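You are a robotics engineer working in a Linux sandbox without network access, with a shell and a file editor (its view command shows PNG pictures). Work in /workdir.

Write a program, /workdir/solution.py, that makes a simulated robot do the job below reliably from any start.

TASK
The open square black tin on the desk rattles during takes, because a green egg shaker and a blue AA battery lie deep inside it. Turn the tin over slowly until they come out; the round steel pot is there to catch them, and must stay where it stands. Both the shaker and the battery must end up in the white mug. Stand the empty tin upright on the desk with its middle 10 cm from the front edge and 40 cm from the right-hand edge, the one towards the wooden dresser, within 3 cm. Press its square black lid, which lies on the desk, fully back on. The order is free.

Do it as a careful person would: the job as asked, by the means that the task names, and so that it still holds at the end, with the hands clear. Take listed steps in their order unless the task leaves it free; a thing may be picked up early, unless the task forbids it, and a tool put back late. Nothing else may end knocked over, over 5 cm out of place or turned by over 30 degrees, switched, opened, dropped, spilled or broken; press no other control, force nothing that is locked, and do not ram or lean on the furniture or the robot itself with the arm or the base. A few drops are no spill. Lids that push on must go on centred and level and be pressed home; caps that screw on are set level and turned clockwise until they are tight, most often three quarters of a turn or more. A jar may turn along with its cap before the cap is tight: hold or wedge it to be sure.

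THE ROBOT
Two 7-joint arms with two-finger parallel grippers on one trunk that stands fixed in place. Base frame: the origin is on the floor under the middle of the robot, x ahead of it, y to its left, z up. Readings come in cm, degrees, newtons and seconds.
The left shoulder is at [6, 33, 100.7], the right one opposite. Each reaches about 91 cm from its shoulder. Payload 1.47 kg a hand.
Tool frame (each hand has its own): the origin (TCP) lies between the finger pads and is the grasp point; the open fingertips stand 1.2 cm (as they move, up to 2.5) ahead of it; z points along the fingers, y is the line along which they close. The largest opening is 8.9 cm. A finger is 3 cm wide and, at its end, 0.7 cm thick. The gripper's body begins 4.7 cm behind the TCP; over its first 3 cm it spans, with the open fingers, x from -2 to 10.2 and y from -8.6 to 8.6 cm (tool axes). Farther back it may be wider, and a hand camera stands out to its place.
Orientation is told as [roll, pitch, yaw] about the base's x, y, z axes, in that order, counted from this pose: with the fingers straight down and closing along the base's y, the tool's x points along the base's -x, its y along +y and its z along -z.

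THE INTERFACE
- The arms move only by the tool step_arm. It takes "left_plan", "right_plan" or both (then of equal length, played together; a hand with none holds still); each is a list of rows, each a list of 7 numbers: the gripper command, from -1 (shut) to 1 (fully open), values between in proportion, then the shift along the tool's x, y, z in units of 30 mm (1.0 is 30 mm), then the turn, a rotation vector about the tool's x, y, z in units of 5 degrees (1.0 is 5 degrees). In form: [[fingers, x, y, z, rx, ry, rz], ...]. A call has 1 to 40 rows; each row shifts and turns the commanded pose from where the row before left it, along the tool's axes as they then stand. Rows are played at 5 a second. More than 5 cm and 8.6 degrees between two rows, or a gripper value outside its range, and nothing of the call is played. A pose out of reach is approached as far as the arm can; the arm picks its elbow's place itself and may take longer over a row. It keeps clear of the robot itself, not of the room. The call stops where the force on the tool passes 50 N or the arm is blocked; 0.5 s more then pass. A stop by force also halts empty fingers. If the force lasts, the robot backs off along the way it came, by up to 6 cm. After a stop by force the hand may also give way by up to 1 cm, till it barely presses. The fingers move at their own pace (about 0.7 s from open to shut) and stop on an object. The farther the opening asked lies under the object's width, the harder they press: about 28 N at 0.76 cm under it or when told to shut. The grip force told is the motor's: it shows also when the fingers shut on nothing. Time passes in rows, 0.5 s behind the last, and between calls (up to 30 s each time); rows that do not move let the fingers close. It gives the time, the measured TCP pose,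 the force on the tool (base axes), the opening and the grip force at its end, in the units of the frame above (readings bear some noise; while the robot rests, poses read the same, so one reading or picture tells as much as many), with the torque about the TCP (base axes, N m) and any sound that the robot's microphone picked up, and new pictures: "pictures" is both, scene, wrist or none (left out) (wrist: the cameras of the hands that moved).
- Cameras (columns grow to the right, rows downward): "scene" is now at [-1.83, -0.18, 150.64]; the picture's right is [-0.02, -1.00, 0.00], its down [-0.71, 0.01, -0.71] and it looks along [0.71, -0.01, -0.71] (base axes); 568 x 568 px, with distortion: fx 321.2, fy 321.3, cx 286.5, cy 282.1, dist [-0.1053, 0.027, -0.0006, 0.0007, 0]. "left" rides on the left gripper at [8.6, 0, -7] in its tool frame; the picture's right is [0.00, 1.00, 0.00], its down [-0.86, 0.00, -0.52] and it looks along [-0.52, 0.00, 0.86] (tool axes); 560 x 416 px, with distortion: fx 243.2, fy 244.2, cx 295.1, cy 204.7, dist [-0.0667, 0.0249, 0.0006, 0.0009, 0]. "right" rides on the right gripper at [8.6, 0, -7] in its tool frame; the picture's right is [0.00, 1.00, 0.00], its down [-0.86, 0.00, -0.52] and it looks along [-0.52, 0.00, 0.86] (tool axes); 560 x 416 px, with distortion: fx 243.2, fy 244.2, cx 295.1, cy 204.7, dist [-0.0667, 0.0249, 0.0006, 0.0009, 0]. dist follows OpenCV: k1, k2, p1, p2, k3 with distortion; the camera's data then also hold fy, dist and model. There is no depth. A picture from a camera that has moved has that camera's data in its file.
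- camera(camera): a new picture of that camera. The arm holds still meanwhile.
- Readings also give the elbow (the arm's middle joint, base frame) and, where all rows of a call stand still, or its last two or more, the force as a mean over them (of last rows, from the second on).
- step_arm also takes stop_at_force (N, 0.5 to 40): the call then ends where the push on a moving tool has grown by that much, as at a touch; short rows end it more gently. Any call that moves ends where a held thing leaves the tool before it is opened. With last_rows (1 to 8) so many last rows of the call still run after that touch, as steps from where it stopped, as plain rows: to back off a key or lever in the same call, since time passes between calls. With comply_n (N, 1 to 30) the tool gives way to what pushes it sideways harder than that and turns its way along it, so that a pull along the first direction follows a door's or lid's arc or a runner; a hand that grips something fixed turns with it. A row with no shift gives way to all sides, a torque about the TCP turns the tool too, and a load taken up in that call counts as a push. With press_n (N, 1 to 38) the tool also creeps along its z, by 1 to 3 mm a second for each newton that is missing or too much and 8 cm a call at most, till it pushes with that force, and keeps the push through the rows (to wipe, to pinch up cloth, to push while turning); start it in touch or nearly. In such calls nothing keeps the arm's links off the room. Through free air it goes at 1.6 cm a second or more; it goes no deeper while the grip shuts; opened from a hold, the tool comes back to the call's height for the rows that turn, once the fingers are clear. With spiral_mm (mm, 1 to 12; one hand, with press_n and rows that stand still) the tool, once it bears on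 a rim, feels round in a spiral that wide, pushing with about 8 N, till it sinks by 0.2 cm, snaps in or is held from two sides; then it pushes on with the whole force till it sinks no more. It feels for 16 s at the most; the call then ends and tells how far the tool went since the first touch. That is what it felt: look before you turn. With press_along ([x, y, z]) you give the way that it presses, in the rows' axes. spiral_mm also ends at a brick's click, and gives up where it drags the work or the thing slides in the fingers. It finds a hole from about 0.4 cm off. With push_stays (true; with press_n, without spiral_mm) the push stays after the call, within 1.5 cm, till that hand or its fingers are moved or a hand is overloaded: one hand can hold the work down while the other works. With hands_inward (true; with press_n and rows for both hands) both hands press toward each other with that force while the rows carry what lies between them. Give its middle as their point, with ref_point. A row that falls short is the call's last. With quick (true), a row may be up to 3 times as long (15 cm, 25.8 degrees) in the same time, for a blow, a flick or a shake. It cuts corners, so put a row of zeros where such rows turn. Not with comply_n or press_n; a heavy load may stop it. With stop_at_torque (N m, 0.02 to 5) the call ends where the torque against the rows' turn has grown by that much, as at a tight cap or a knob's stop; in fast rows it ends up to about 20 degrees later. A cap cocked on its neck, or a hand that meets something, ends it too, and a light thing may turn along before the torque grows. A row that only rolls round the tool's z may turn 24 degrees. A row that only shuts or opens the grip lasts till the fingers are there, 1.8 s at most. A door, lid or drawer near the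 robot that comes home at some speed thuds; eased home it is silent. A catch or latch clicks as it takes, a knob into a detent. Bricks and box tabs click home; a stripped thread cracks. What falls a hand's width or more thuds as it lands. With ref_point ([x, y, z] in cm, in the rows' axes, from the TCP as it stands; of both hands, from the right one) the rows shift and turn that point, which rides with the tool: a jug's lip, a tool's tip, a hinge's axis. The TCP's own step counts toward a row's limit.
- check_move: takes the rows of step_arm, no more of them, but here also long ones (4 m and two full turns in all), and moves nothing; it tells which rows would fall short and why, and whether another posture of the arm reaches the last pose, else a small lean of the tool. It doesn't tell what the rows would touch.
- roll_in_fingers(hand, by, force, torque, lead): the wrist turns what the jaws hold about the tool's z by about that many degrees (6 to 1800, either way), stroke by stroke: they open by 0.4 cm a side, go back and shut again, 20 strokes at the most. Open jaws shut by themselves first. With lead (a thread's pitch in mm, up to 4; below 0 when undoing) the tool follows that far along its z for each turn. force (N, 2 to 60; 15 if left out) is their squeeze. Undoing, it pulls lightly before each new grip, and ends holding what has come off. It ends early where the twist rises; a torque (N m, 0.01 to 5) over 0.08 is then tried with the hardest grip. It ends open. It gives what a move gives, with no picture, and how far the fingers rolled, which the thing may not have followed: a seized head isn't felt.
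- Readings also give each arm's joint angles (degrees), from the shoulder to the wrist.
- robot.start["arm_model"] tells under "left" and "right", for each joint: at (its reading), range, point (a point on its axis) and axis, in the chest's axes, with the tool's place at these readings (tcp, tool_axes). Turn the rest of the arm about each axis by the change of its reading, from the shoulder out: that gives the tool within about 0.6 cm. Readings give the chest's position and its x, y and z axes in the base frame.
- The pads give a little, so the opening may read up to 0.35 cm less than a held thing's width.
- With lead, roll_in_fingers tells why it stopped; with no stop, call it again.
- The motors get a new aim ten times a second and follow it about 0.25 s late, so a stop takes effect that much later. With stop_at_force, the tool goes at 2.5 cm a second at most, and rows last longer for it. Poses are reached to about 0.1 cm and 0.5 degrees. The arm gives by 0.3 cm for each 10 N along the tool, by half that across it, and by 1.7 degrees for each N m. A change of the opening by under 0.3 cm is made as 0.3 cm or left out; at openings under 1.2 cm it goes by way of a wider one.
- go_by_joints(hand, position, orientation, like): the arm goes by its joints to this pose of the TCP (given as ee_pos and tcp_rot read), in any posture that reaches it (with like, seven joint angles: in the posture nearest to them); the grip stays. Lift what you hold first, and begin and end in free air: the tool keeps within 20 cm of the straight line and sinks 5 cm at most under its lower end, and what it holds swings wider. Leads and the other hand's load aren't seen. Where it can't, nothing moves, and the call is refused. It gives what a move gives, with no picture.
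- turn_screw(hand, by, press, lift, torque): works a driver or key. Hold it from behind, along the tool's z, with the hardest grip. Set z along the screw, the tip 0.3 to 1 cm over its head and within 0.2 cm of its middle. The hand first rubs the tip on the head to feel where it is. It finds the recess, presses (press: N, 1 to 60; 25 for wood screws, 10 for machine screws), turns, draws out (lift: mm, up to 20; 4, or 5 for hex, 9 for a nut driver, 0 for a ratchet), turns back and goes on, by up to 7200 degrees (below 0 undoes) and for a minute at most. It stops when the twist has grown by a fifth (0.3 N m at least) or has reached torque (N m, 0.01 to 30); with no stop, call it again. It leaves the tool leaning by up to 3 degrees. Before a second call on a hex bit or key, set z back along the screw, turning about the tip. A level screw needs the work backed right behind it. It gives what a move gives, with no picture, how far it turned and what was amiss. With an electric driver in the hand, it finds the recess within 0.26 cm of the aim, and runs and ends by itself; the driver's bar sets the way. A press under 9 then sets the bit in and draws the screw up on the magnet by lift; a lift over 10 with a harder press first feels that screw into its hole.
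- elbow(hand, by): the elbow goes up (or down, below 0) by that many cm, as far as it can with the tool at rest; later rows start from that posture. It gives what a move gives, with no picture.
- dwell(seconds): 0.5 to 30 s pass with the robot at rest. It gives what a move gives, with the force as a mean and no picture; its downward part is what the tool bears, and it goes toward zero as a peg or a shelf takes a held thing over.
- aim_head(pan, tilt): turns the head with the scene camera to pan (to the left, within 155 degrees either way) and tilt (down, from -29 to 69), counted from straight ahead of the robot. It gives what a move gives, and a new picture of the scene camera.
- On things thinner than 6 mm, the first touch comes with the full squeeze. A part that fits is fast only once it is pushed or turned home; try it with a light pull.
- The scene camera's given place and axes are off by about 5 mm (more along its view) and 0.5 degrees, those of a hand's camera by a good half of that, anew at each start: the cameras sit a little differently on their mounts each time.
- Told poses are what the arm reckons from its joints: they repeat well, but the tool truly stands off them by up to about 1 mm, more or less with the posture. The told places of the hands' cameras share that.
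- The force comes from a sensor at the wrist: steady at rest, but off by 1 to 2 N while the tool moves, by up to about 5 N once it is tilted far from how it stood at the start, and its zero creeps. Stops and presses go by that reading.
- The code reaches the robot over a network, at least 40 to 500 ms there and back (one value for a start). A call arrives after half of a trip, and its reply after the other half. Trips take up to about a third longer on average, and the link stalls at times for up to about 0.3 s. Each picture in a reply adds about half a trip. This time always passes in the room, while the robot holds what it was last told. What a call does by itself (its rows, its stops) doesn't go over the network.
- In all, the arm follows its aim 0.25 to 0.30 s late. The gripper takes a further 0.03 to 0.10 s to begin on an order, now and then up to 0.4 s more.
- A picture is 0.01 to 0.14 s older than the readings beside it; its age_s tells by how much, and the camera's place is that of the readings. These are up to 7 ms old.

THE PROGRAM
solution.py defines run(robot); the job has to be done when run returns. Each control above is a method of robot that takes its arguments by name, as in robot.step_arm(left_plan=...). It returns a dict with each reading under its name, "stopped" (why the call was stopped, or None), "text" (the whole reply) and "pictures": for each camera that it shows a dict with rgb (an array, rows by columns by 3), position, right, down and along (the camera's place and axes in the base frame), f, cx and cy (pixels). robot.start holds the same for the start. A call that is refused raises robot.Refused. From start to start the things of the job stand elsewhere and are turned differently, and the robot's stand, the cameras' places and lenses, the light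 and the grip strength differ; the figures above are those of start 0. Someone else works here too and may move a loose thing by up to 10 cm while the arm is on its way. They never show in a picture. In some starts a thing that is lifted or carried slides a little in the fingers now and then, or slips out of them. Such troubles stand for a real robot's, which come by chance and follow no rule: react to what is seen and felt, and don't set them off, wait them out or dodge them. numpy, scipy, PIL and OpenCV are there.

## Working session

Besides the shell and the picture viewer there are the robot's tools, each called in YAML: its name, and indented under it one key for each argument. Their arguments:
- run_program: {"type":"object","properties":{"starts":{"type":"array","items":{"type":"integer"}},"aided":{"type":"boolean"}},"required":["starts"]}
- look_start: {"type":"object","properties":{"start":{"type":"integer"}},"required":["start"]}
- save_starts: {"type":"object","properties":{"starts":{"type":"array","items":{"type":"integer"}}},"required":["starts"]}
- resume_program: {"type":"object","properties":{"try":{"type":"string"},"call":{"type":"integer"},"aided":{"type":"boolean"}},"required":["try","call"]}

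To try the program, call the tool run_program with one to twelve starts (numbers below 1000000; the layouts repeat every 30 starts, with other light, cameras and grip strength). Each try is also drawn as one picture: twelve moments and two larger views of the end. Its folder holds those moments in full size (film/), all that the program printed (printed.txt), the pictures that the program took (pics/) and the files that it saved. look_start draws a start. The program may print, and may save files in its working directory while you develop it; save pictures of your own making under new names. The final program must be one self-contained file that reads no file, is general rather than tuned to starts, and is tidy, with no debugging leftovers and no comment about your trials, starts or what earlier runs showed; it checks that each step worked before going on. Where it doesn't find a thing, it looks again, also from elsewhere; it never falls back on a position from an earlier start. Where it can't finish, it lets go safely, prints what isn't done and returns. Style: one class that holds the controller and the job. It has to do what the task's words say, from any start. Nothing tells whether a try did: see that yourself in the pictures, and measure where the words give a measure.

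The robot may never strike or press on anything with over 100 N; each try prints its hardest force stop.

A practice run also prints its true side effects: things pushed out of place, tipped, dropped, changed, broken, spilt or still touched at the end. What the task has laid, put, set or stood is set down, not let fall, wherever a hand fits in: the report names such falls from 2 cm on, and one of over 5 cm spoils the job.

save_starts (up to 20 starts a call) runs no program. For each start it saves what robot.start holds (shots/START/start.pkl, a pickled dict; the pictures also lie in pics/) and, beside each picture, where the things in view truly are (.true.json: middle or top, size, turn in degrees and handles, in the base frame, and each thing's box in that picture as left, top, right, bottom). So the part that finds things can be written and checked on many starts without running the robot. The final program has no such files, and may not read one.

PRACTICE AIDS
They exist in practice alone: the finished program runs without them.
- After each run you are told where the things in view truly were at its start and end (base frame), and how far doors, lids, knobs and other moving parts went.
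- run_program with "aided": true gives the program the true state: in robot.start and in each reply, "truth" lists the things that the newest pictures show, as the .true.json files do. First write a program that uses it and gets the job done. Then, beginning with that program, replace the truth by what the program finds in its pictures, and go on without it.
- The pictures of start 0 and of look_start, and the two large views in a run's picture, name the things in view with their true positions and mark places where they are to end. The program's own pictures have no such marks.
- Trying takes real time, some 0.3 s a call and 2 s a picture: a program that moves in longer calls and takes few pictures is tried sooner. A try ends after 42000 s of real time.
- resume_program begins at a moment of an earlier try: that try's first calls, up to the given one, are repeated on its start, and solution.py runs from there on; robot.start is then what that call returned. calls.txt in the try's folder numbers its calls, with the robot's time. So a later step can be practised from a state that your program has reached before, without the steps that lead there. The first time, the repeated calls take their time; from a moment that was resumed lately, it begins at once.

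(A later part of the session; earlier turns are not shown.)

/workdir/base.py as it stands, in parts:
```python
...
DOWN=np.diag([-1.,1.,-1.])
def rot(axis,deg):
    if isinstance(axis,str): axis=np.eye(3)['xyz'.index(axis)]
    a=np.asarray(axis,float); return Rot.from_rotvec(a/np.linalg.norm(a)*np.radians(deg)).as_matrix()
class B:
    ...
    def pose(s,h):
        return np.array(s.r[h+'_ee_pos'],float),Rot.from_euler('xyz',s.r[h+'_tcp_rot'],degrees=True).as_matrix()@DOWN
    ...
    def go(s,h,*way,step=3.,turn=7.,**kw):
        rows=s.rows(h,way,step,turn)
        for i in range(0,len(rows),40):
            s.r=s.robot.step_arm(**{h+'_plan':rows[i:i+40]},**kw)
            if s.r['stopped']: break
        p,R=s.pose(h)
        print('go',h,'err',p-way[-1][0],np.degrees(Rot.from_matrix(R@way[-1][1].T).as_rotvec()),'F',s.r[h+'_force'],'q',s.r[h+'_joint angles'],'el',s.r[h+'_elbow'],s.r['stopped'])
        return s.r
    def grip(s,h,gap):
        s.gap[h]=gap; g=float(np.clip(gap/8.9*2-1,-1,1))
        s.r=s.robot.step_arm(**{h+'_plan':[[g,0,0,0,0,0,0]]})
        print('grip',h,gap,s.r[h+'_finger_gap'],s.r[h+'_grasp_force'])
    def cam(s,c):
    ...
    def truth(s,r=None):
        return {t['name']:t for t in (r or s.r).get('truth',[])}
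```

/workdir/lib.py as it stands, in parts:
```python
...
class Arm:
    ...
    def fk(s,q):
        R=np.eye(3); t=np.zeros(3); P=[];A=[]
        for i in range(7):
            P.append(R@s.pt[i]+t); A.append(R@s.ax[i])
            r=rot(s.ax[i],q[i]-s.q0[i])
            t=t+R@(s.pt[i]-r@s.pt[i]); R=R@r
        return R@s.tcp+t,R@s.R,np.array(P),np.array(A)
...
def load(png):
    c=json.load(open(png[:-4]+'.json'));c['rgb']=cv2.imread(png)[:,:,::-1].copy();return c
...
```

```bash
cd /workdir; cat > e1.py <<'EOF'
DATA=[]; T={}
def show(b,cam,tag):
    r=b.robot.camera(camera=cam); t=b.truth(r)
    for n in ('tea tin','egg shaker','aa cell','cleaning tank','lid','mug'):
        if n in t:
            if n in T and n not in('egg shaker','aa cell') and np.linalg.norm(np.subtract(T[n]['centre'],t[n]['centre']))>0.6 and not (n=='tea tin' and tag.startswith('held')): print('MOVED',n,T[n]['centre'],T[n]['yaw'],'->',t[n]['centre'],t[n]['yaw'],t[n]['tilt'],'at',tag)
            if not (n=='tea tin' and tag.startswith('held')): T[n]=t[n]
    DATA.append(dict(tag=tag,cam=r['pictures'][cam],name=cam,pose=b.pose(cam) if cam!='scene' else None,truth={**T,**t}))
    return t
def C(n): return np.array(T[n]['centre'])
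def Y(a): return rot('z',a)@DOWN
def go(b,h,*w,**k):
    r=b.go(h,*w,**k); p,R=b.pose(h); e=np.linalg.norm(p-w[-1][0]); a=np.degrees(Rot.from_matrix(R@w[-1][1].T).magnitude())
    if (r['stopped'] and 'stop_at_force' not in k) or ((e>0.4 or a>1.2) and not r['stopped']): print('ODD',h,w[-1][0],round(e,2),round(a,1),r['stopped'],r[h+'_joint angles'])
    for l in r['text'].split('\n'):
        if l.startswith('heard'): print(l)
    global EL
    if h=='right': EL=min(EL,r['right_elbow'][1]) if r['right_elbow'][0]>20 else EL
    return r
EL=0
def run(robot):
    try: job(robot)
    finally: pickle.dump(DATA,open('data.pkl','wb'))
def job(robot):
    b=B(robot); T.update(b.truth())
    go(b,'left',([50,24,108],DOWN)); show(b,'left','survey')
    go(b,'right',([52,-14,108],DOWN)); show(b,'right','survey')
    t=C('tea tin')
    go(b,'right',([t[0]-2,t[1],95],Y(-10))); show(b,'right','tin0')
    t=C('tea tin')
    go(b,'right',([t[0]-1,t[1],95],Y(-90))); show(b,'right','tin90')
    go(b,'right',([t[0]-1,t[1],95],Y(-180))); show(b,'right','tin180')
    go(b,'right',([t[0]-8,t[1],96],Y(-180))); show(b,'right','tinover')
    R=Y(180); Rg=rot('y',-78)@R; tin=C('tea tin')
    go(b,'right',([tin[0]-12,tin[1],95],rot('y',-40)@R),([tin[0]-8,tin[1],85],Rg)); show(b,'right','front')
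    tin=C('tea tin'); pot=C('cleaning tank')
    pg=np.array([tin[0]-0.8,tin[1],83.5])
    go(b,'right',([tin[0]-7,tin[1],84.5],Rg))
    r=go(b,'right',(pg,Rg),step=1,stop_at_force=4); print('q',r['right_joint angles'],r['stopped']); show(b,'right','in')
    b.grip('right',0); print('gap',b.r['right_finger_gap'],b.r['right_grasp_force'])
    lip=np.array([tin[0],tin[1]+3.7,87.3]); off=pg-lip
    r=go(b,'right',(pg+[0,0,2],Rg),step=1); t=show(b,'right','held'); pot=C('cleaning tank')
    print('F',r['right_force'], t['tea tin']['centre']-b.pose('right')[0],t['tea tin']['tilt'])
    def at(th,y,z): 
        Q=rot('x',-th); return np.array([pot[0],pot[1]+y,z])+Q@off,Q@Rg
    go(b,'right',(pg+[0,0,8],Rg),at(15,-8,95),at(35,-5.5,93),at(60,-3,89),step=1.5,turn=4); t=show(b,'right','held60')
    r=go(b,'right',at(75,-2.5,87.3),at(90,-2.5,86),at(105,-2.5,85.2),at(120,-2.5,84.6),step=1,turn=1.2); t=show(b,'right','held120')
    print('F',r['right_force'],[(n,t[n]['centre']) for n in('egg shaker','aa cell') if n in t])
    r=go(b,'right',at(135,-2.5,84.6),at(150,-2.5,84.6),step=1,turn=2.5)
    go(b,'right',at(150,-2.5,87),at(90,-4,90),at(45,-6,94),at(15,-8,95),(pg+[0,0,8],Rg),(pg+[0,0,2],Rg),step=1.5,turn=5); t=show(b,'right','held2')
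    print('F',b.r['right_force'], t['tea tin']['centre']-b.pose('right')[0],t['tea tin']['tilt'])
    go(b,'right',(pg-[0,0,1],Rg),step=0.3,stop_at_force=4)
    b.grip('right',8.9)
    go(b,'right',([tin[0]-8,tin[1],85],Rg),([tin[0]-12,tin[1],96],rot('y',-40)@R),([tin[0]-4,tin[1]-6,96],R)); show(b,'right','lidfar')
    l=C('lid') if 'lid' in T else tin+[1,-12,0]
    go(b,'right',([l[0],l[1],91],Y(-270))); show(b,'right','lid270'); l=C('lid')
    go(b,'right',([l[0],l[1],82],Y(-270))); show(b,'right','lid270near')
    go(b,'right',([l[0],l[1],91],Y(-270)),([l[0],l[1],91],Y(-180))); show(b,'right','lid180')
    go(b,'right',([l[0]-5,l[1],96],Y(-180)),([45,-18,104],Y(-180)))
    pot=C('cleaning tank')
    go(b,'left',([pot[0],pot[1],93],Y(5))); show(b,'left','pot0'); pot=C('cleaning tank')
    go(b,'left',([pot[0],pot[1],93],Y(90))); show(b,'left','pot90')
    go(b,'left',([pot[0],pot[1],93],Y(180))); show(b,'left','pot180')
    go(b,'left',([pot[0]-7,pot[1],92],Y(180))); t=show(b,'left','potover')
    print('IN POT',[(n,np.round(t[n]['centre']-pot*[1,1,0],1),t[n]['yaw'],t[n]['tilt']) for n in('egg shaker','aa cell') if n in t])
    m=C('mug'); go(b,'left',([m[0],m[1],94],Y(180))); show(b,'left','mug180')
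    print('elbow y',EL)
EOF
cat base.py plan.py e1.py > solution.py; sed -i "s/        print('go',h/        if 0: print('go',h/; s/        print('grip'/        if 0: print('grip'/" solution.py
```

```text
(no output)
```

run_program:
  starts: [1,2,4,19]
  aided: true

```text
start 1: the program ran to its end; ended at 96 s after 51 calls; force stops 0; side effects: none; picture: runs/010_start1/film.png
truly, at the start (base frame, cm): tea tin middle [72.0, -12.0, 81.6], turned -90.0 degrees; cleaning tank middle [72.1, 10.7, 79.8], turned 95.0 degrees; desk top top [69.5, 8.5, 76.0], turned -90.0 degrees; mug middle [67.3, 27.8, 80.7], turned 85.0 degrees; acoustic guitar a string tuning peg middle [46.9, -39.9, 108.4], turned to 0.0 degrees (shut -720.0, open 720.0); acoustic guitar low e tuning peg middle [46.0, -39.4, 104.5], turned to 0.0 degrees (shut -720.0, open 720.0); acoustic guitar d string tuning peg middle [47.9, -40.3, 112.4], turned to 0.0 degrees (shut -720.0, open 720.0); acoustic guitar b string tuning peg middle [42.5, -50.4, 108.4], turned to -0.0 degrees (shut -720.0, open 720.0); acoustic guitar high e tuning peg middle [41.6, -49.9, 104.4], turned to -0.0 degrees (shut -720.0, open 720.0); acoustic guitar g string tuning peg middle [43.5, -50.8, 112.3], turned to -0.0 degrees (shut -720.0, open 720.0)
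truly, at the end (base frame, cm): tea tin middle [72.0, -11.7, 81.6], turned -91.0 degrees; cleaning tank middle [72.0, 10.9, 79.8], turned 95.0 degrees; desk top top [69.5, 8.5, 76.0], turned -90.0 degrees; egg shaker middle [74.6, 13.1, 78.3], turned -141.0 degrees; mug middle [67.3, 27.8, 80.7], turned 85.0 degrees; aa cell middle [70.9, 13.4, 77.1], turned -120.0 degrees; desk pull-out board middle [84.0, 10.0, 71.7], slid to 0.0 (shut 0.0, open 26.0); laptop cooling pad middle [94.6, 46.8, 77.2], turned -69.0 degrees; laptop middle [95.8, 47.2, 79.1], turned -69.0 degrees; lid middle [73.0, -24.0, 76.9], turned -90.0 degrees; fader controller middle [95.5, 3.2, 79.0], turned -88.0 degrees
truly, parts that move: acoustic guitar a string tuning peg turns from -720 (shut) to 720 (open) degrees: 0 at the start, 0 to 0 on the way, 0 at the end; acoustic guitar low e tuning peg turns from -720 (shut) to 720 (open) degrees: 0 at the start, 0 to 0 on the way, 0 at the end; acoustic guitar d string tuning peg turns from -720 (shut) to 720 (open) degrees: 0 at the start, 0 to 0 on the way, 0 at the end; acoustic guitar b string tuning peg turns from -720 (shut) to 720 (open) degrees: -0 at the start, -0 to -0 on the way, -0 at the end; acoustic guitar high e tuning peg turns from -720 (shut) to 720 (open) degrees: -0 at the start, -0 to -0 on the way, -0 at the end; acoustic guitar g string tuning peg turns from -720 (shut) to 720 (open) degrees: -0 at the start, -0 to -0 on the way, -0 at the end; fader controller play button slides from 0 (shut) to 2 (open) mm: -0 at the start, -0 to -0 on the way, -0 at the end; fader controller record button slides from 0 (shut) to 2 (open) mm: -0 at the start, -0 to -0 on the way, -0 at the end
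q [89.1, 108.1, -81.4, 98.8, 168.8, 13.8, -61.1] None
gap 7.36 27.8
F [0.1, 1.2, -3.0] [ 0.91 -0.16 -1.87] 1
ODD right [71.3   6.76 89.7 ] 2.7 11.8 None [53.7, 91.8, -19.8, 28.9, 89.5, -59.3, -161.9]
heard: thud
F [0.3, 0.3, -2.3] [('egg shaker', [74.6, 13.1, 78.3])]
ODD right [71.3   9.5  89.74] 5.28 41.7 None [53.7, 91.8, -19.7, 28.9, 89.5, -59.3, -161.9]
ODD right [ 71.2 -12.   85.5] 17.1 98.7 None [60.6, 62.8, -25.4, 76.5, 77.5, -54.1, -130.9]
F [-0.1, 0.6, -2.1] [ 0.98 -1.93  0.26] 99
IN POT [('egg shaker', array([ 2.6,  2.2, 78.3]), -141.0, 114), ('aa cell', array([-1.1,  2.5, 77.1]), -120.0, 150)]
elbow y -21.9

start 2: the program ran to its end; ended at 93 s after 50 calls; force stops 0; side effects: none; picture: runs/010_start2/film.png
truly, at the start (base frame, cm): tea tin middle [67.0, -17.0, 81.6], turned -90.0 degrees; cleaning tank middle [64.1, 4.2, 79.8], turned 92.0 degrees; desk top top [64.5, 3.5, 76.0], turned -90.0 degrees; mug middle [60.8, 23.2, 80.7], turned -121.0 degrees; acoustic guitar d string tuning peg middle [42.9, -45.3, 112.4], turned to 0.0 degrees (shut -720.0, open 720.0); acoustic guitar a string tuning peg middle [41.9, -44.8, 108.4], turned to 0.0 degrees (shut -720.0, open 720.0); acoustic guitar low e tuning peg middle [41.0, -44.4, 104.5], turned to 0.0 degrees (shut -720.0, open 720.0); acoustic guitar g string tuning peg middle [38.5, -55.8, 112.3], turned to -0.0 degrees (shut -720.0, open 720.0); acoustic guitar b string tuning peg middle [37.5, -55.3, 108.4], turned to -0.0 degrees (shut -720.0, open 720.0); acoustic guitar high e tuning peg middle [36.6, -54.9, 104.4], turned to -0.0 degrees (shut -720.0, open 720.0)
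truly, at the end (base frame, cm): tea tin middle [66.5, -17.0, 81.6], turned -90.0 degrees; cleaning tank middle [64.1, 4.4, 79.8], turned 92.0 degrees; desk top top [64.5, 3.5, 76.0], turned -90.0 degrees; egg shaker middle [62.6, 2.5, 78.9], turned 28.0 degrees; mug middle [60.8, 23.2, 80.7], turned -121.0 degrees; aa cell middle [66.0, 5.7, 77.1], turned 151.0 degrees; acoustic guitar low e tuning peg middle [41.0, -44.4, 104.5], turned to 0.0 degrees (shut -720.0, open 720.0); acoustic guitar a string tuning peg middle [41.9, -44.8, 108.4], turned to 0.0 degrees (shut -720.0, open 720.0); acoustic guitar d string tuning peg middle [42.9, -45.3, 112.4], turned to 0.0 degrees (shut -720.0, open 720.0); desk pull-out board middle [79.0, 5.0, 71.7], slid to 0.0 (shut 0.0, open 26.0); acoustic guitar high e tuning peg middle [36.6, -54.9, 104.4], turned to -0.0 degrees (shut -720.0, open 720.0); laptop cooling pad middle [89.6, 41.8, 77.2], turned -69.0 degrees; acoustic guitar b string tuning peg middle [37.5, -55.3, 108.4], turned to -0.0 degrees (shut -720.0, open 720.0); laptop middle [90.8, 42.2, 79.1], turned -69.0 degrees; acoustic guitar g string tuning peg middle [38.5, -55.8, 112.3], turned to -0.0 degrees (shut -720.0, open 720.0); fader controller rewind button middle [81.8, -10.6, 79.9], slid to -0.0 (shut 0.0, open 0.2)
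truly, parts that move: acoustic guitar d string tuning peg turns from -720 (shut) to 720 (open) degrees: 0 at the start, 0 to 0 on the way, 0 at the end; acoustic guitar a string tuning peg turns from -720 (shut) to 720 (open) degrees: 0 at the start, 0 to 0 on the way, 0 at the end; acoustic guitar low e tuning peg turns from -720 (shut) to 720 (open) degrees: 0 at the start, 0 to 0 on the way, 0 at the end; acoustic guitar g string tuning peg turns from -720 (shut) to 720 (open) degrees: -0 at the start, -0 to -0 on the way, -0 at the end; acoustic guitar b string tuning peg turns from -720 (shut) to 720 (open) degrees: -0 at the start, -0 to -0 on the way, -0 at the end; acoustic guitar high e tuning peg turns from -720 (shut) to 720 (open) degrees: -0 at the start, -0 to -0 on the way, -0 at the end; fader controller play button slides from 0 (shut) to 2 (open) mm: -0 at the start, -0 to -0 on the way, -0 at the end; click fader slides from 0 (shut) to 100 (open) mm: -0 at the start, -0 to -0 on the way, -0 at the end
q [99.1, 110.6, -77.5, 116.1, 174.4, 22.3, -63.3] None
gap 7.35 27.6
F [-0.3, 0.3, -2.0] [ 0.87  0.03 -1.83] 1
F [0.3, 0.7, -1.3] [('egg shaker', [62.6, 2.5, 78.9]), ('aa cell', [66.0, 5.7, 77.1])]
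F [-0.4, 0.2, -0.9] [ 0.3   0.   -1.78] 1
IN POT [('egg shaker', array([-1.5, -1.9, 78.9]), 28.0, 43), ('aa cell', array([ 1.9,  1.3, 77.1]), 151.0, 51)]
elbow y -20.69

start 4: the program ran to its end; ended at 96 s after 49 calls; force stops 0; side effects: none; picture: runs/010_start4/film.png
truly, at the start (base frame, cm): tea tin middle [67.0, -7.0, 81.6], turned -90.0 degrees; cleaning tank middle [63.7, 12.2, 79.8], turned -106.0 degrees; desk top top [64.5, 13.5, 76.0], turned -90.0 degrees; mug middle [61.2, 40.7, 80.7], turned -69.0 degrees; acoustic guitar a string tuning peg middle [41.9, -34.9, 108.4], turned to 0.0 degrees (shut -720.0, open 720.0); acoustic guitar low e tuning peg middle [41.0, -34.4, 104.5], turned to 0.0 degrees (shut -720.0, open 720.0); acoustic guitar d string tuning peg middle [42.9, -35.3, 112.4], turned to 0.0 degrees (shut -720.0, open 720.0); acoustic guitar b string tuning peg middle [37.5, -45.3, 108.4], turned to -0.0 degrees (shut -720.0, open 720.0); acoustic guitar high e tuning peg middle [36.6, -44.9, 104.4], turned to -0.0 degrees (shut -720.0, open 720.0); acoustic guitar g string tuning peg middle [38.5, -45.8, 112.3], turned to -0.0 degrees (shut -720.0, open 720.0)
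truly, at the end (base frame, cm): tea tin middle [67.0, -7.1, 81.6], turned -90.0 degrees; cleaning tank middle [63.9, 12.2, 79.8], turned -105.0 degrees; desk top top [64.5, 13.5, 76.0], turned -90.0 degrees; egg shaker middle [63.0, 14.4, 78.3], turned 23.0 degrees; mug middle [61.2, 40.7, 80.7], turned -69.0 degrees; aa cell middle [66.5, 13.2, 77.1], turned -91.0 degrees; acoustic guitar low e tuning peg middle [41.0, -34.4, 104.5], turned to 0.0 degrees (shut -720.0, open 720.0); acoustic guitar a string tuning peg middle [41.9, -34.9, 108.4], turned to 0.0 degrees (shut -720.0, open 720.0); acoustic guitar d string tuning peg middle [42.9, -35.3, 112.4], turned to 0.0 degrees (shut -720.0, open 720.0); acoustic guitar high e tuning peg middle [36.6, -44.9, 104.4], turned to -0.0 degrees (shut -720.0, open 720.0); acoustic guitar b string tuning peg middle [37.5, -45.3, 108.4], turned to -0.0 degrees (shut -720.0, open 720.0); acoustic guitar g string tuning peg middle [38.5, -45.8, 112.3], turned to -0.0 degrees (shut -720.0, open 720.0); laptop cooling pad middle [89.6, 51.8, 77.2], turned -69.0 degrees; laptop middle [90.8, 52.2, 79.1], turned -69.0 degrees; lid middle [68.0, -19.0, 76.9], turned -90.0 degrees; desk pull-out board middle [79.0, 15.0, 71.7], slid to 0.0 (shut 0.0, open 26.0)
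truly, parts that move: acoustic guitar a string tuning peg turns from -720 (shut) to 720 (open) degrees: 0 at the start, 0 to 0 on the way, 0 at the end; acoustic guitar low e tuning peg turns from -720 (shut) to 720 (open) degrees: 0 at the start, 0 to 0 on the way, 0 at the end; acoustic guitar d string tuning peg turns from -720 (shut) to 720 (open) degrees: 0 at the start, 0 to 0 on the way, 0 at the end; acoustic guitar b string tuning peg turns from -720 (shut) to 720 (open) degrees: -0 at the start, -0 to -0 on the way, -0 at the end; acoustic guitar high e tuning peg turns from -720 (shut) to 720 (open) degrees: -0 at the start, -0 to -0 on the way, -0 at the end; acoustic guitar g string tuning peg turns from -720 (shut) to 720 (open) degrees: -0 at the start, -0 to -0 on the way, -0 at the end; fader controller new button slides from 0 (shut) to 2 (open) mm: -0 at the start, -0 to -0 on the way, -0 at the end; fader controller play button slides from 0 (shut) to 2 (open) mm: -0 at the start, -0 to -0 on the way, -0 at the end
q [82.2, 76.4, -53.8, 116.8, 38.7, -38.5, 41.0] None
gap 7.37 28.0
F [0.0, -1.4, -2.9] [ 0.73 -0.07 -1.94] 1
F [-0.5, -2.2, -2.0] [('egg shaker', [62.9, 14.5, 78.3]), ('aa cell', [66.4, 13.3, 77.1])]
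F [-0.2, -1.2, -1.9] [ 0.77  0.02 -1.97] 0
IN POT [('egg shaker', array([-0.9,  2.2, 78.3]), 23.0, 115), ('aa cell', array([ 2.6,  1. , 77.1]), -91.0, 13)]
elbow y -20.61

start 19: the program ran to its end; ended at 85 s after 50 calls; force stops 1, the hardest at 56 N; side effects: none; picture: runs/010_start19/film.png
truly, at the start (base frame, cm): tea tin middle [62.0, -12.0, 81.6], turned -90.0 degrees; cleaning tank middle [55.9, 2.7, 79.8], turned -89.0 degrees; desk top top [59.5, 8.5, 76.0], turned -90.0 degrees; mug middle [56.2, 25.4, 80.7], turned 103.0 degrees; acoustic guitar d string tuning peg middle [37.9, -40.3, 112.4], turned to 0.0 degrees (shut -720.0, open 720.0); acoustic guitar a string tuning peg middle [36.9, -39.9, 108.4], turned to 0.0 degrees (shut -720.0, open 720.0); acoustic guitar low e tuning peg middle [36.0, -39.4, 104.5], turned to 0.0 degrees (shut -720.0, open 720.0); acoustic guitar g string tuning peg middle [33.5, -50.8, 112.3], turned to -0.0 degrees (shut -720.0, open 720.0); acoustic guitar b string tuning peg middle [32.5, -50.3, 108.4], turned to -0.0 degrees (shut -720.0, open 720.0); acoustic guitar high e tuning peg middle [31.6, -49.9, 104.4], turned to -0.0 degrees (shut -720.0, open 720.0)
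truly, at the end (base frame, cm): tea tin middle [56.7, -11.7, 81.6], turned -99.0 degrees; cleaning tank middle [56.0, 2.8, 79.8], turned -89.0 degrees; desk top top [59.5, 8.5, 76.0], turned -90.0 degrees; egg shaker middle [55.7, -11.3, 78.9], turned -99.0 degrees; mug middle [56.2, 25.4, 80.7], turned 103.0 degrees; aa cell middle [58.7, -12.5, 77.1], turned -109.0 degrees; desk pull-out board middle [74.0, 10.0, 71.7], slid to 0.0 (shut 0.0, open 26.0); lid middle [63.0, -24.0, 76.9], turned -90.0 degrees; laptop cooling pad middle [84.6, 46.8, 77.2], turned -69.0 degrees; laptop middle [85.8, 47.2, 79.1], turned -69.0 degrees; fader controller rewind button middle [76.8, -5.6, 79.9], slid to -0.0 (shut 0.0, open 0.2); fader controller play button middle [76.1, -8.9, 79.8], slid to -0.0 (shut 0.0, open 0.2); fader controller record button middle [77.2, -12.1, 79.9], slid to -0.0 (shut 0.0, open 0.2); fader controller middle [85.5, 3.2, 79.0], turned -88.0 degrees; fader controller stop button middle [80.7, -7.5, 80.3], slid to -0.0 (shut 0.0, open 0.2); fader controller marker button middle [80.8, -11.2, 80.3], slid to -0.0 (shut 0.0, open 0.2)
truly, parts that move: acoustic guitar d string tuning peg turns from -720 (shut) to 720 (open) degrees: 0 at the start, 0 to 0 on the way, 0 at the end; acoustic guitar a string tuning peg turns from -720 (shut) to 720 (open) degrees: 0 at the start, 0 to 0 on the way, 0 at the end; acoustic guitar low e tuning peg turns from -720 (shut) to 720 (open) degrees: 0 at the start, 0 to 0 on the way, 0 at the end; acoustic guitar g string tuning peg turns from -720 (shut) to 720 (open) degrees: -0 at the start, -0 to -0 on the way, -0 at the end; acoustic guitar b string tuning peg turns from -720 (shut) to 720 (open) degrees: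 -0 at the start, -0 to -0 on the way, -0 at the end; acoustic guitar high e tuning peg turns from -720 (shut) to 720 (open) degrees: -0 at the start, -0 to -0 on the way, -0 at the end; fader controller new button slides from 0 (shut) to 2 (open) mm: -0 at the start, -0 to -0 on the way, -0 at the end; fader controller loop button slides from 0 (shut) to 2 (open) mm: -0 at the start, -0 to -0 on the way, -0 at the end
q [73.5, 62.2, -40.1, 129.5, 38.4, -56.2, 29.9] None
gap 7.36 27.9
F [-0.1, -0.2, -3.0] [ 0.76  0.03 -2.53] 1
ODD right [55.1  -1.24 89.7 ] 3.82 53.9 None [122.3, 99.2, -72.3, 133.1, 51.0, -3.0, -8.8]
F [-0.1, -0.2, -2.8] [('egg shaker', [54.8, -9.2, 87.0]), ('aa cell', [57.4, -11.2, 86.7])]
ODD right [55.1   1.5  89.74] 6.55 83.9 None [122.3, 99.2, -72.3, 133.1, 51.0, -3.0, -8.8]
ODD right [ 61.2 -12.   85.5] 9.82 56.1 None [120.7, 94.5, -70.4, 133.7, 54.9, -6.8, -5.2]
F [-0.2, 0.1, -2.6] [ 0.8  -2.07 -1.41] 56
ODD right [np.float64(58.0), np.float64(-18.0), 96] 10.36 78.9 stopped in row 8 (right hand): the force on the tool passed its limit at 56 N (the readings are from after the stop); the commanded pose is now the measured one [94.6, 59.7, -50.3, 144.7, 45.7, -49.9, 29.6]
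MOVED tea tin [62.0, -12.0, 81.6] -90.0 -> [56.2, -13.5, 82.5] -95.0 18 at lidfar
MOVED tea tin [56.2, -13.5, 82.5] -95.0 -> [56.7, -11.7, 81.6] -99.0 0 at lid270
IN POT []
elbow y -17.59
```

```bash
cd /workdir; cat > tmp/k2.py <<'EOF'
import sys; sys.path.insert(0,'/workdir')
from lib import *
from scipy.spatial.transform import Slerp
np.set_printoptions(precision=1,suppress=True,linewidth=200)
d=pickle.load(open('shots/0/start.pkl','rb'))
A=Arm(d['arm_model']['right'])
def track(q,way,W=np.ones(7)):
    q=np.array(q,float); p,R=A.fk(q)[:2]; out=[]
    for p1,R1 in way:
        w=Rot.from_matrix(R1@R.T).as_rotvec(); n=int(max(np.linalg.norm(p1-p)/1.,np.degrees(np.linalg.norm(w))/2.5))+1
        for i in range(1,n+1):
            pt=p+(p1-p)*i/n; Rt=Rot.from_rotvec(w*i/n).as_matrix()@R
            for _ in range(3):
                pp,RR,P,Ax=A.fk(q)
                e=np.r_[pt-pp,20*Rot.from_matrix(Rt@RR.T).as_rotvec()]
                J=np.r_[np.cross(Ax,pp-P).T,20*Ax.T]
                q+=np.degrees(J.T@np.linalg.solve(J@J.T+0.5*np.eye(6),e))
        p,R=np.array(p1),R1; out.append(q.copy())
    return out
def Y(a): return rot('z',a)@DOWN
if __name__=='__main__':
  R=Y(180); Rg=rot('y',-78)@R; tin=np.array([67,-12,0.]); pot=[64.5,6.4]
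  pg=np.array([tin[0]-0.8,tin[1],83.5]); off=pg-[67,-8.3,87.3]
  def at(th,y,z): 
    Q=rot('x',-th); return np.array([pot[0],pot[1]+y,z])+Q@off,Q@Rg
  for q in track([49.8,20.3,-18.4,122.8,-134.8,44.2,158.7],[at(30,-6,94),at(60,-3,89),at(75,-2.5,87.5),at(90,-2.5,86.3),at(120,-2.5,84.6),at(150,-2.5,84.4)]): print(q)
  print('obs 75: 63.6 37.5 -21.5 109.1 -109.8 59.9 77.6; 150: 72.4 51.4 -27.8 100.2 -111.5 68 11.3')
  for q in track(d['right_joint angles'],[(np.array([48,-10,108.]),Y(-90)),(np.array([53,-12,102.]),Y(-179.9)),(np.array([57,-12,93.]),rot('y',-45)@R),(np.array([59,-12,85.]),Rg),(pg,Rg)]): print(q)
  print('obs 55.2 0 -26.5 98.3 -0.1 81.5 -61 | 51 8.3 -29.1 99.4 4.3 73.6 21 | 50.3 3.6 -29.6 131.7 -79.7 13.2 95.5 | 59.5 24.6 -27.1 134.8 -140.8 53.5 174.3 | 50.1 34.8 -23.8 120.2 -144.5 48 175.7')
EOF
python3 tmp/k2.py
```

```text
[  56.3   24.6  -20.2  118.1 -120.4   48.8  121.6]
[  61.4   34.   -20.7  111.7 -112.1   56.5   91.9]
[  63.5   37.3  -21.5  109.3 -110.    59.7   77.6]
[  65.5   40.3  -22.4  107.4 -109.2   62.6   64. ]
[  68.9   46.4  -24.6  103.4 -109.3   66.8   37.5]
[  72.    51.1  -27.4  100.4 -111.8   67.9   11.3]
obs 75: 63.6 37.5 -21.5 109.1 -109.8 59.9 77.6; 150: 72.4 51.4 -27.8 100.2 -111.5 68 11.3
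[ 57.5   0.1 -28.8  98.3   0.   81.6 -61.3]
[ 56.    8.5 -34.4  99.6   5.   73.4  20.3]
[ 57.3   4.  -36.5 131.6 -79.2  13.1  95.7]
[  60.7   24.8  -28.2  134.6 -140.6   52.7  174.6]
[  53.8   35.8  -27.9  119.8 -144.4   46.5  177.8]
obs 55.2 0 -26.5 98.3 -0.1 81.5 -61 | 51 8.3 -29.1 99.4 4.3 73.6 21 | 50.3 3.6 -29.6 131.7 -79.7 13.2 95.5 | 59.5 24.6 -27.1 134.8 -140.8 53.5 174.3 | 50.1 34.8 -23.8 120.2 -144.5 48 175.7
```

```bash
cd /workdir; cat > tmp/k3.py <<'EOF'
import sys; sys.path.insert(0,'/workdir'); sys.path.insert(0,'/workdir/tmp')
from k2 import *
A.rng[6]=[-400,400]
def seg(p,a,b):
    t=np.clip((p-a)@(b-a)/((b-a)@(b-a)),0,1); return np.linalg.norm(p-a-t*(b-a))
L={}
for s in (1,2,4,7,19,8,16,0):
    T={t['name']:t for t in json.load(open(f'shots/{s}/pics/000_scene.true.json'))['things']+json.load(open(f'shots/{s}/pics/000_right.true.json'))['things']+json.load(open(f'shots/{s}/pics/000_left.true.json'))['things']}
    L[s]=(np.array(T['tea tin']['centre']),np.array(T['cleaning tank']['centre']))
for name,like in (('flip',[20,25,15,130,-155,65,160]),('flip2',[0,35,30,130,-165,70,150]),('un',[10,65,20,125,-10,-65,10]),('un2',[35,55,-10,125,10,-65,10])):
  print(name)
  for s,(tin,pot) in L.items():
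    R=Y(180); Rg=rot('y',-78)@R
    pg=np.array([tin[0]-0.8,tin[1],83.5]); off=pg-[tin[0],tin[1]+3.7,87.3]
    def at(th,y,z): 
        Q=rot('x',-th); return np.array([pot[0],pot[1]+y,z])+Q@off,Q@Rg
    q0,e=A.ik(pg+[-7,0,1],Rg,like)
    qs=[q0]+track(q0,[(pg,Rg),(pg+[0,0,8],Rg),at(35,-5.5,93),at(60,-3,89),at(90,-2.5,86),at(120,-2.5,84.6),at(150,-2.5,84.6)])
    G=[tin*[1,1,0]+g for g in([-26,-27.4,104.5],[-24,-28.3,112.4],[-25,-30,117],[-31,-29,90],[-34,-26,75])]
    dg=min(min(seg(g,A.fk(q)[2][3],A.fk(q)[2][5]),seg(g,A.fk(q)[2][3],A.fk(q)[2][0])) for q in qs for g in G)
    print(s,'q0',q0.round(),'grasp j7',qs[1][6].round(),'end',qs[-1].round(),'el',A.fk(q0)[2][3].round(),A.fk(qs[-1])[2][3].round(),'guitar',round(dg))
EOF
python3 tmp/k3.py | sed 's/\. / /g; s/  */ /g'
```

```text
flip
1 q0 [ 16 28 13 127 -147 59 161.] grasp j7 159.0 end [ 50 60 -6 77 -123 71 -2.] el [ 23 -27 124.] [ 24 -12 111.] guitar 21
2 q0 [ 13 20 12 140 -152 62 167.] grasp j7 165.0 end [ 49 44 -0 107 -126 83 7.] el [ 20 -28 126.] [ 22 -15 118.] guitar 22
4 q0 [ 21 27 17 131 -138 64 158.] grasp j7 156.0 end [ 53 52 2 92 -122 82 -1.] el [ 22 -25 125.] [ 22 -12 115.] guitar 18
7 q0 [ 19 32 15 122 -141 60 156.] grasp j7 153.0 end [ 51 59 -3 79 -122 75 -4.] el [ 24 -25 123.] [ 24 -11 111.] guitar 19
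19 q0 [ 19 19 17 144 -140 67 164.] grasp j7 162.0 end [ 48 37 9 122 -123 93 9.] el [ 19 -27 127.] [ 20 -16 121.] guitar 20
8 q0 [ 19 19 17 144 -140 67 164.] grasp j7 162.0 end [ 53 45 7 105 -120 90 2.] el [ 19 -27 127.] [ 20 -13 118.] guitar 20
16 q0 [ 13 20 12 140 -152 62 167.] grasp j7 165.0 end [ 47 41 -1 112 -128 83 10.] el [ 20 -28 126.] [ 22 -16 119.] guitar 22
0 q0 [ 17 23 15 136 -144 63 162.] grasp j7 161.0 end [ 50 46 -0 102 -125 82 5.] el [ 21 -27 126.] [ 22 -14 117.] guitar 20
flip2
1 q0 [ -4 32 33 128 -150 64 153.] grasp j7 149.0 end [ 40 59 8 78 -131 77 -6.] el [ 26 -32 123.] [ 27 -14 111.] guitar 17
2 q0 [ -9 24 33 141 -154 66 160.] grasp j7 156.0 end [ 36 45 14 108 -133 89 3.] el [ 22 -33 126.] [ 25 -18 118.] guitar 19
4 q0 [ 1 32 38 132 -142 71 151.] grasp j7 147.0 end [ 42 53 15 92 -129 89 -5.] el [ 25 -30 123.] [ 25 -14 114.] guitar 15
7 q0 [ 0 36 35 123 -145 66 148.] grasp j7 144.0 end [ 42 59 11 80 -130 81 -7.] el [ 27 -30 122.] [ 26 -14 111.] guitar 15
19 q0 [ -3 23 39 145 -143 72 158.] grasp j7 154.0 end [ 34 39 23 122 -129 100 5.] el [ 21 -31 126.] [ 23 -19 120.] guitar 16
8 q0 [ -3 23 39 145 -143 72 158.] grasp j7 154.0 end [ 42 47 20 106 -127 97 -1.] el [ 21 -31 126.] [ 23 -15 117.] guitar 16
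16 q0 [ -9 24 33 141 -154 66 160.] grasp j7 156.0 end [ 33 42 14 113 -134 90 5.] el [ 22 -33 126.] [ 25 -19 119.] guitar 19
0 q0 [ -4 27 36 137 -147 68 155.] grasp j7 152.0 end [ 38 47 14 103 -132 89 0.] el [ 23 -31 125.] [ 25 -17 117.] guitar 17
un
1 q0 [ 23 52 12 119 33 -75 -13.] grasp j7 -16.0 end [ 32 123 -21 -47 103 -69 -241.] el [ 30 -22 114.] [ 26 -23 81.] guitar 20
2 q0 [ 18 49 13 133 28 -84 -8.] grasp j7 -11.0 end [ 60 75 -15 75 67 -74 -170.] el [ 30 -24 116.] [ 22 -8 103.] guitar 23
4 q0 [ 29 53 16 120 41 -80 -16.] grasp j7 -19.0 end [ 64 92 -24 38 87 -67 -193.] el [ 28 -19 114.] [21 -8 95.] guitar 20
7 q0 [ 29 55 13 111 40 -73 -18.] grasp j7 -22.0 end [ 55 100 -27 18 92 -64 -203.] el [ 29 -19 113.] [ 24 -11 91.] guitar 22
19 q0 [ 24 50 18 135 38 -89 -9.] grasp j7 -13.0 end [ 62 66 -8 96 65 -86 -163.] el [ 29 -21 116.] [ 20 -8 108.] guitar 20
8 q0 [ 24 50 18 135 38 -89 -9.] grasp j7 -13.0 end [ 64 77 -7 68 70 -81 -180.] el [ 29 -21 116.] [ 20 -7 102.] guitar 20
16 q0 [ 18 49 13 133 28 -84 -8.] grasp j7 -11.0 end [ 60 72 -17 85 64 -75 -163.] el [ 30 -24 116.] [ 22 -8 105.] guitar 23
0 q0 [ 24 50 15 127 35 -82 -12.] grasp j7 -15.0 end [ 60 79 -14 65 69 -73 -176.] el [ 29 -21 115.] [ 22 -8 101.] guitar 22
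un2
1 q0 [ 43 52 -11 121 36 -67 2.] grasp j7 1.0 end [ 75 68 -38 99 79 -53 -152.] el [ 26 -16 115.] [ 17 -6 108.] guitar 27
2 q0 [ 40 48 -10 135 31 -76 8.] grasp j7 7.0 end [ 71 80 -32 77 80 -64 -166.] el [ 26 -18 117.] [ 18 -6 102.] guitar 26
4 q0 [ 51 51 -7 122 47 -69 -2.] grasp j7 -4.0 end [ 64 92 -25 38 88 -67 -193.] el [ 23 -13 115.] [21 -8 95.] guitar 25
7 q0 [ 49 54 -10 114 45 -63 -3.] grasp j7 -6.0 end [ 50 108 -28 -4 101 -66 -217.] el [ 24 -14 114.] [ 25 -14 87.] guitar 26
19 q0 [ 48 47 -5 137 43 -78 6.] grasp j7 3.0 end [ 76 69 -24 98 77 -75 -158.] el [ 23 -15 117.] [ 15 -5 107.] guitar 25
8 q0 [ 48 47 -5 137 43 -78 6.] grasp j7 3.0 end [ 72 79 -20 68 81 -74 -177.] el [ 23 -15 117.] [ 17 -5 102.] guitar 25
16 q0 [ 40 48 -10 135 31 -76 8.] grasp j7 7.0 end [ 73 78 -35 87 78 -63 -157.] el [ 26 -18 117.] [ 17 -6 103.] guitar 26
0 q0 [ 45 49 -8 130 39 -73 4.] grasp j7 2.0 end [ 68 82 -29 66 82 -65 -173.] el [ 24 -15 116.] [ 19 -6 100.] guitar 26
```

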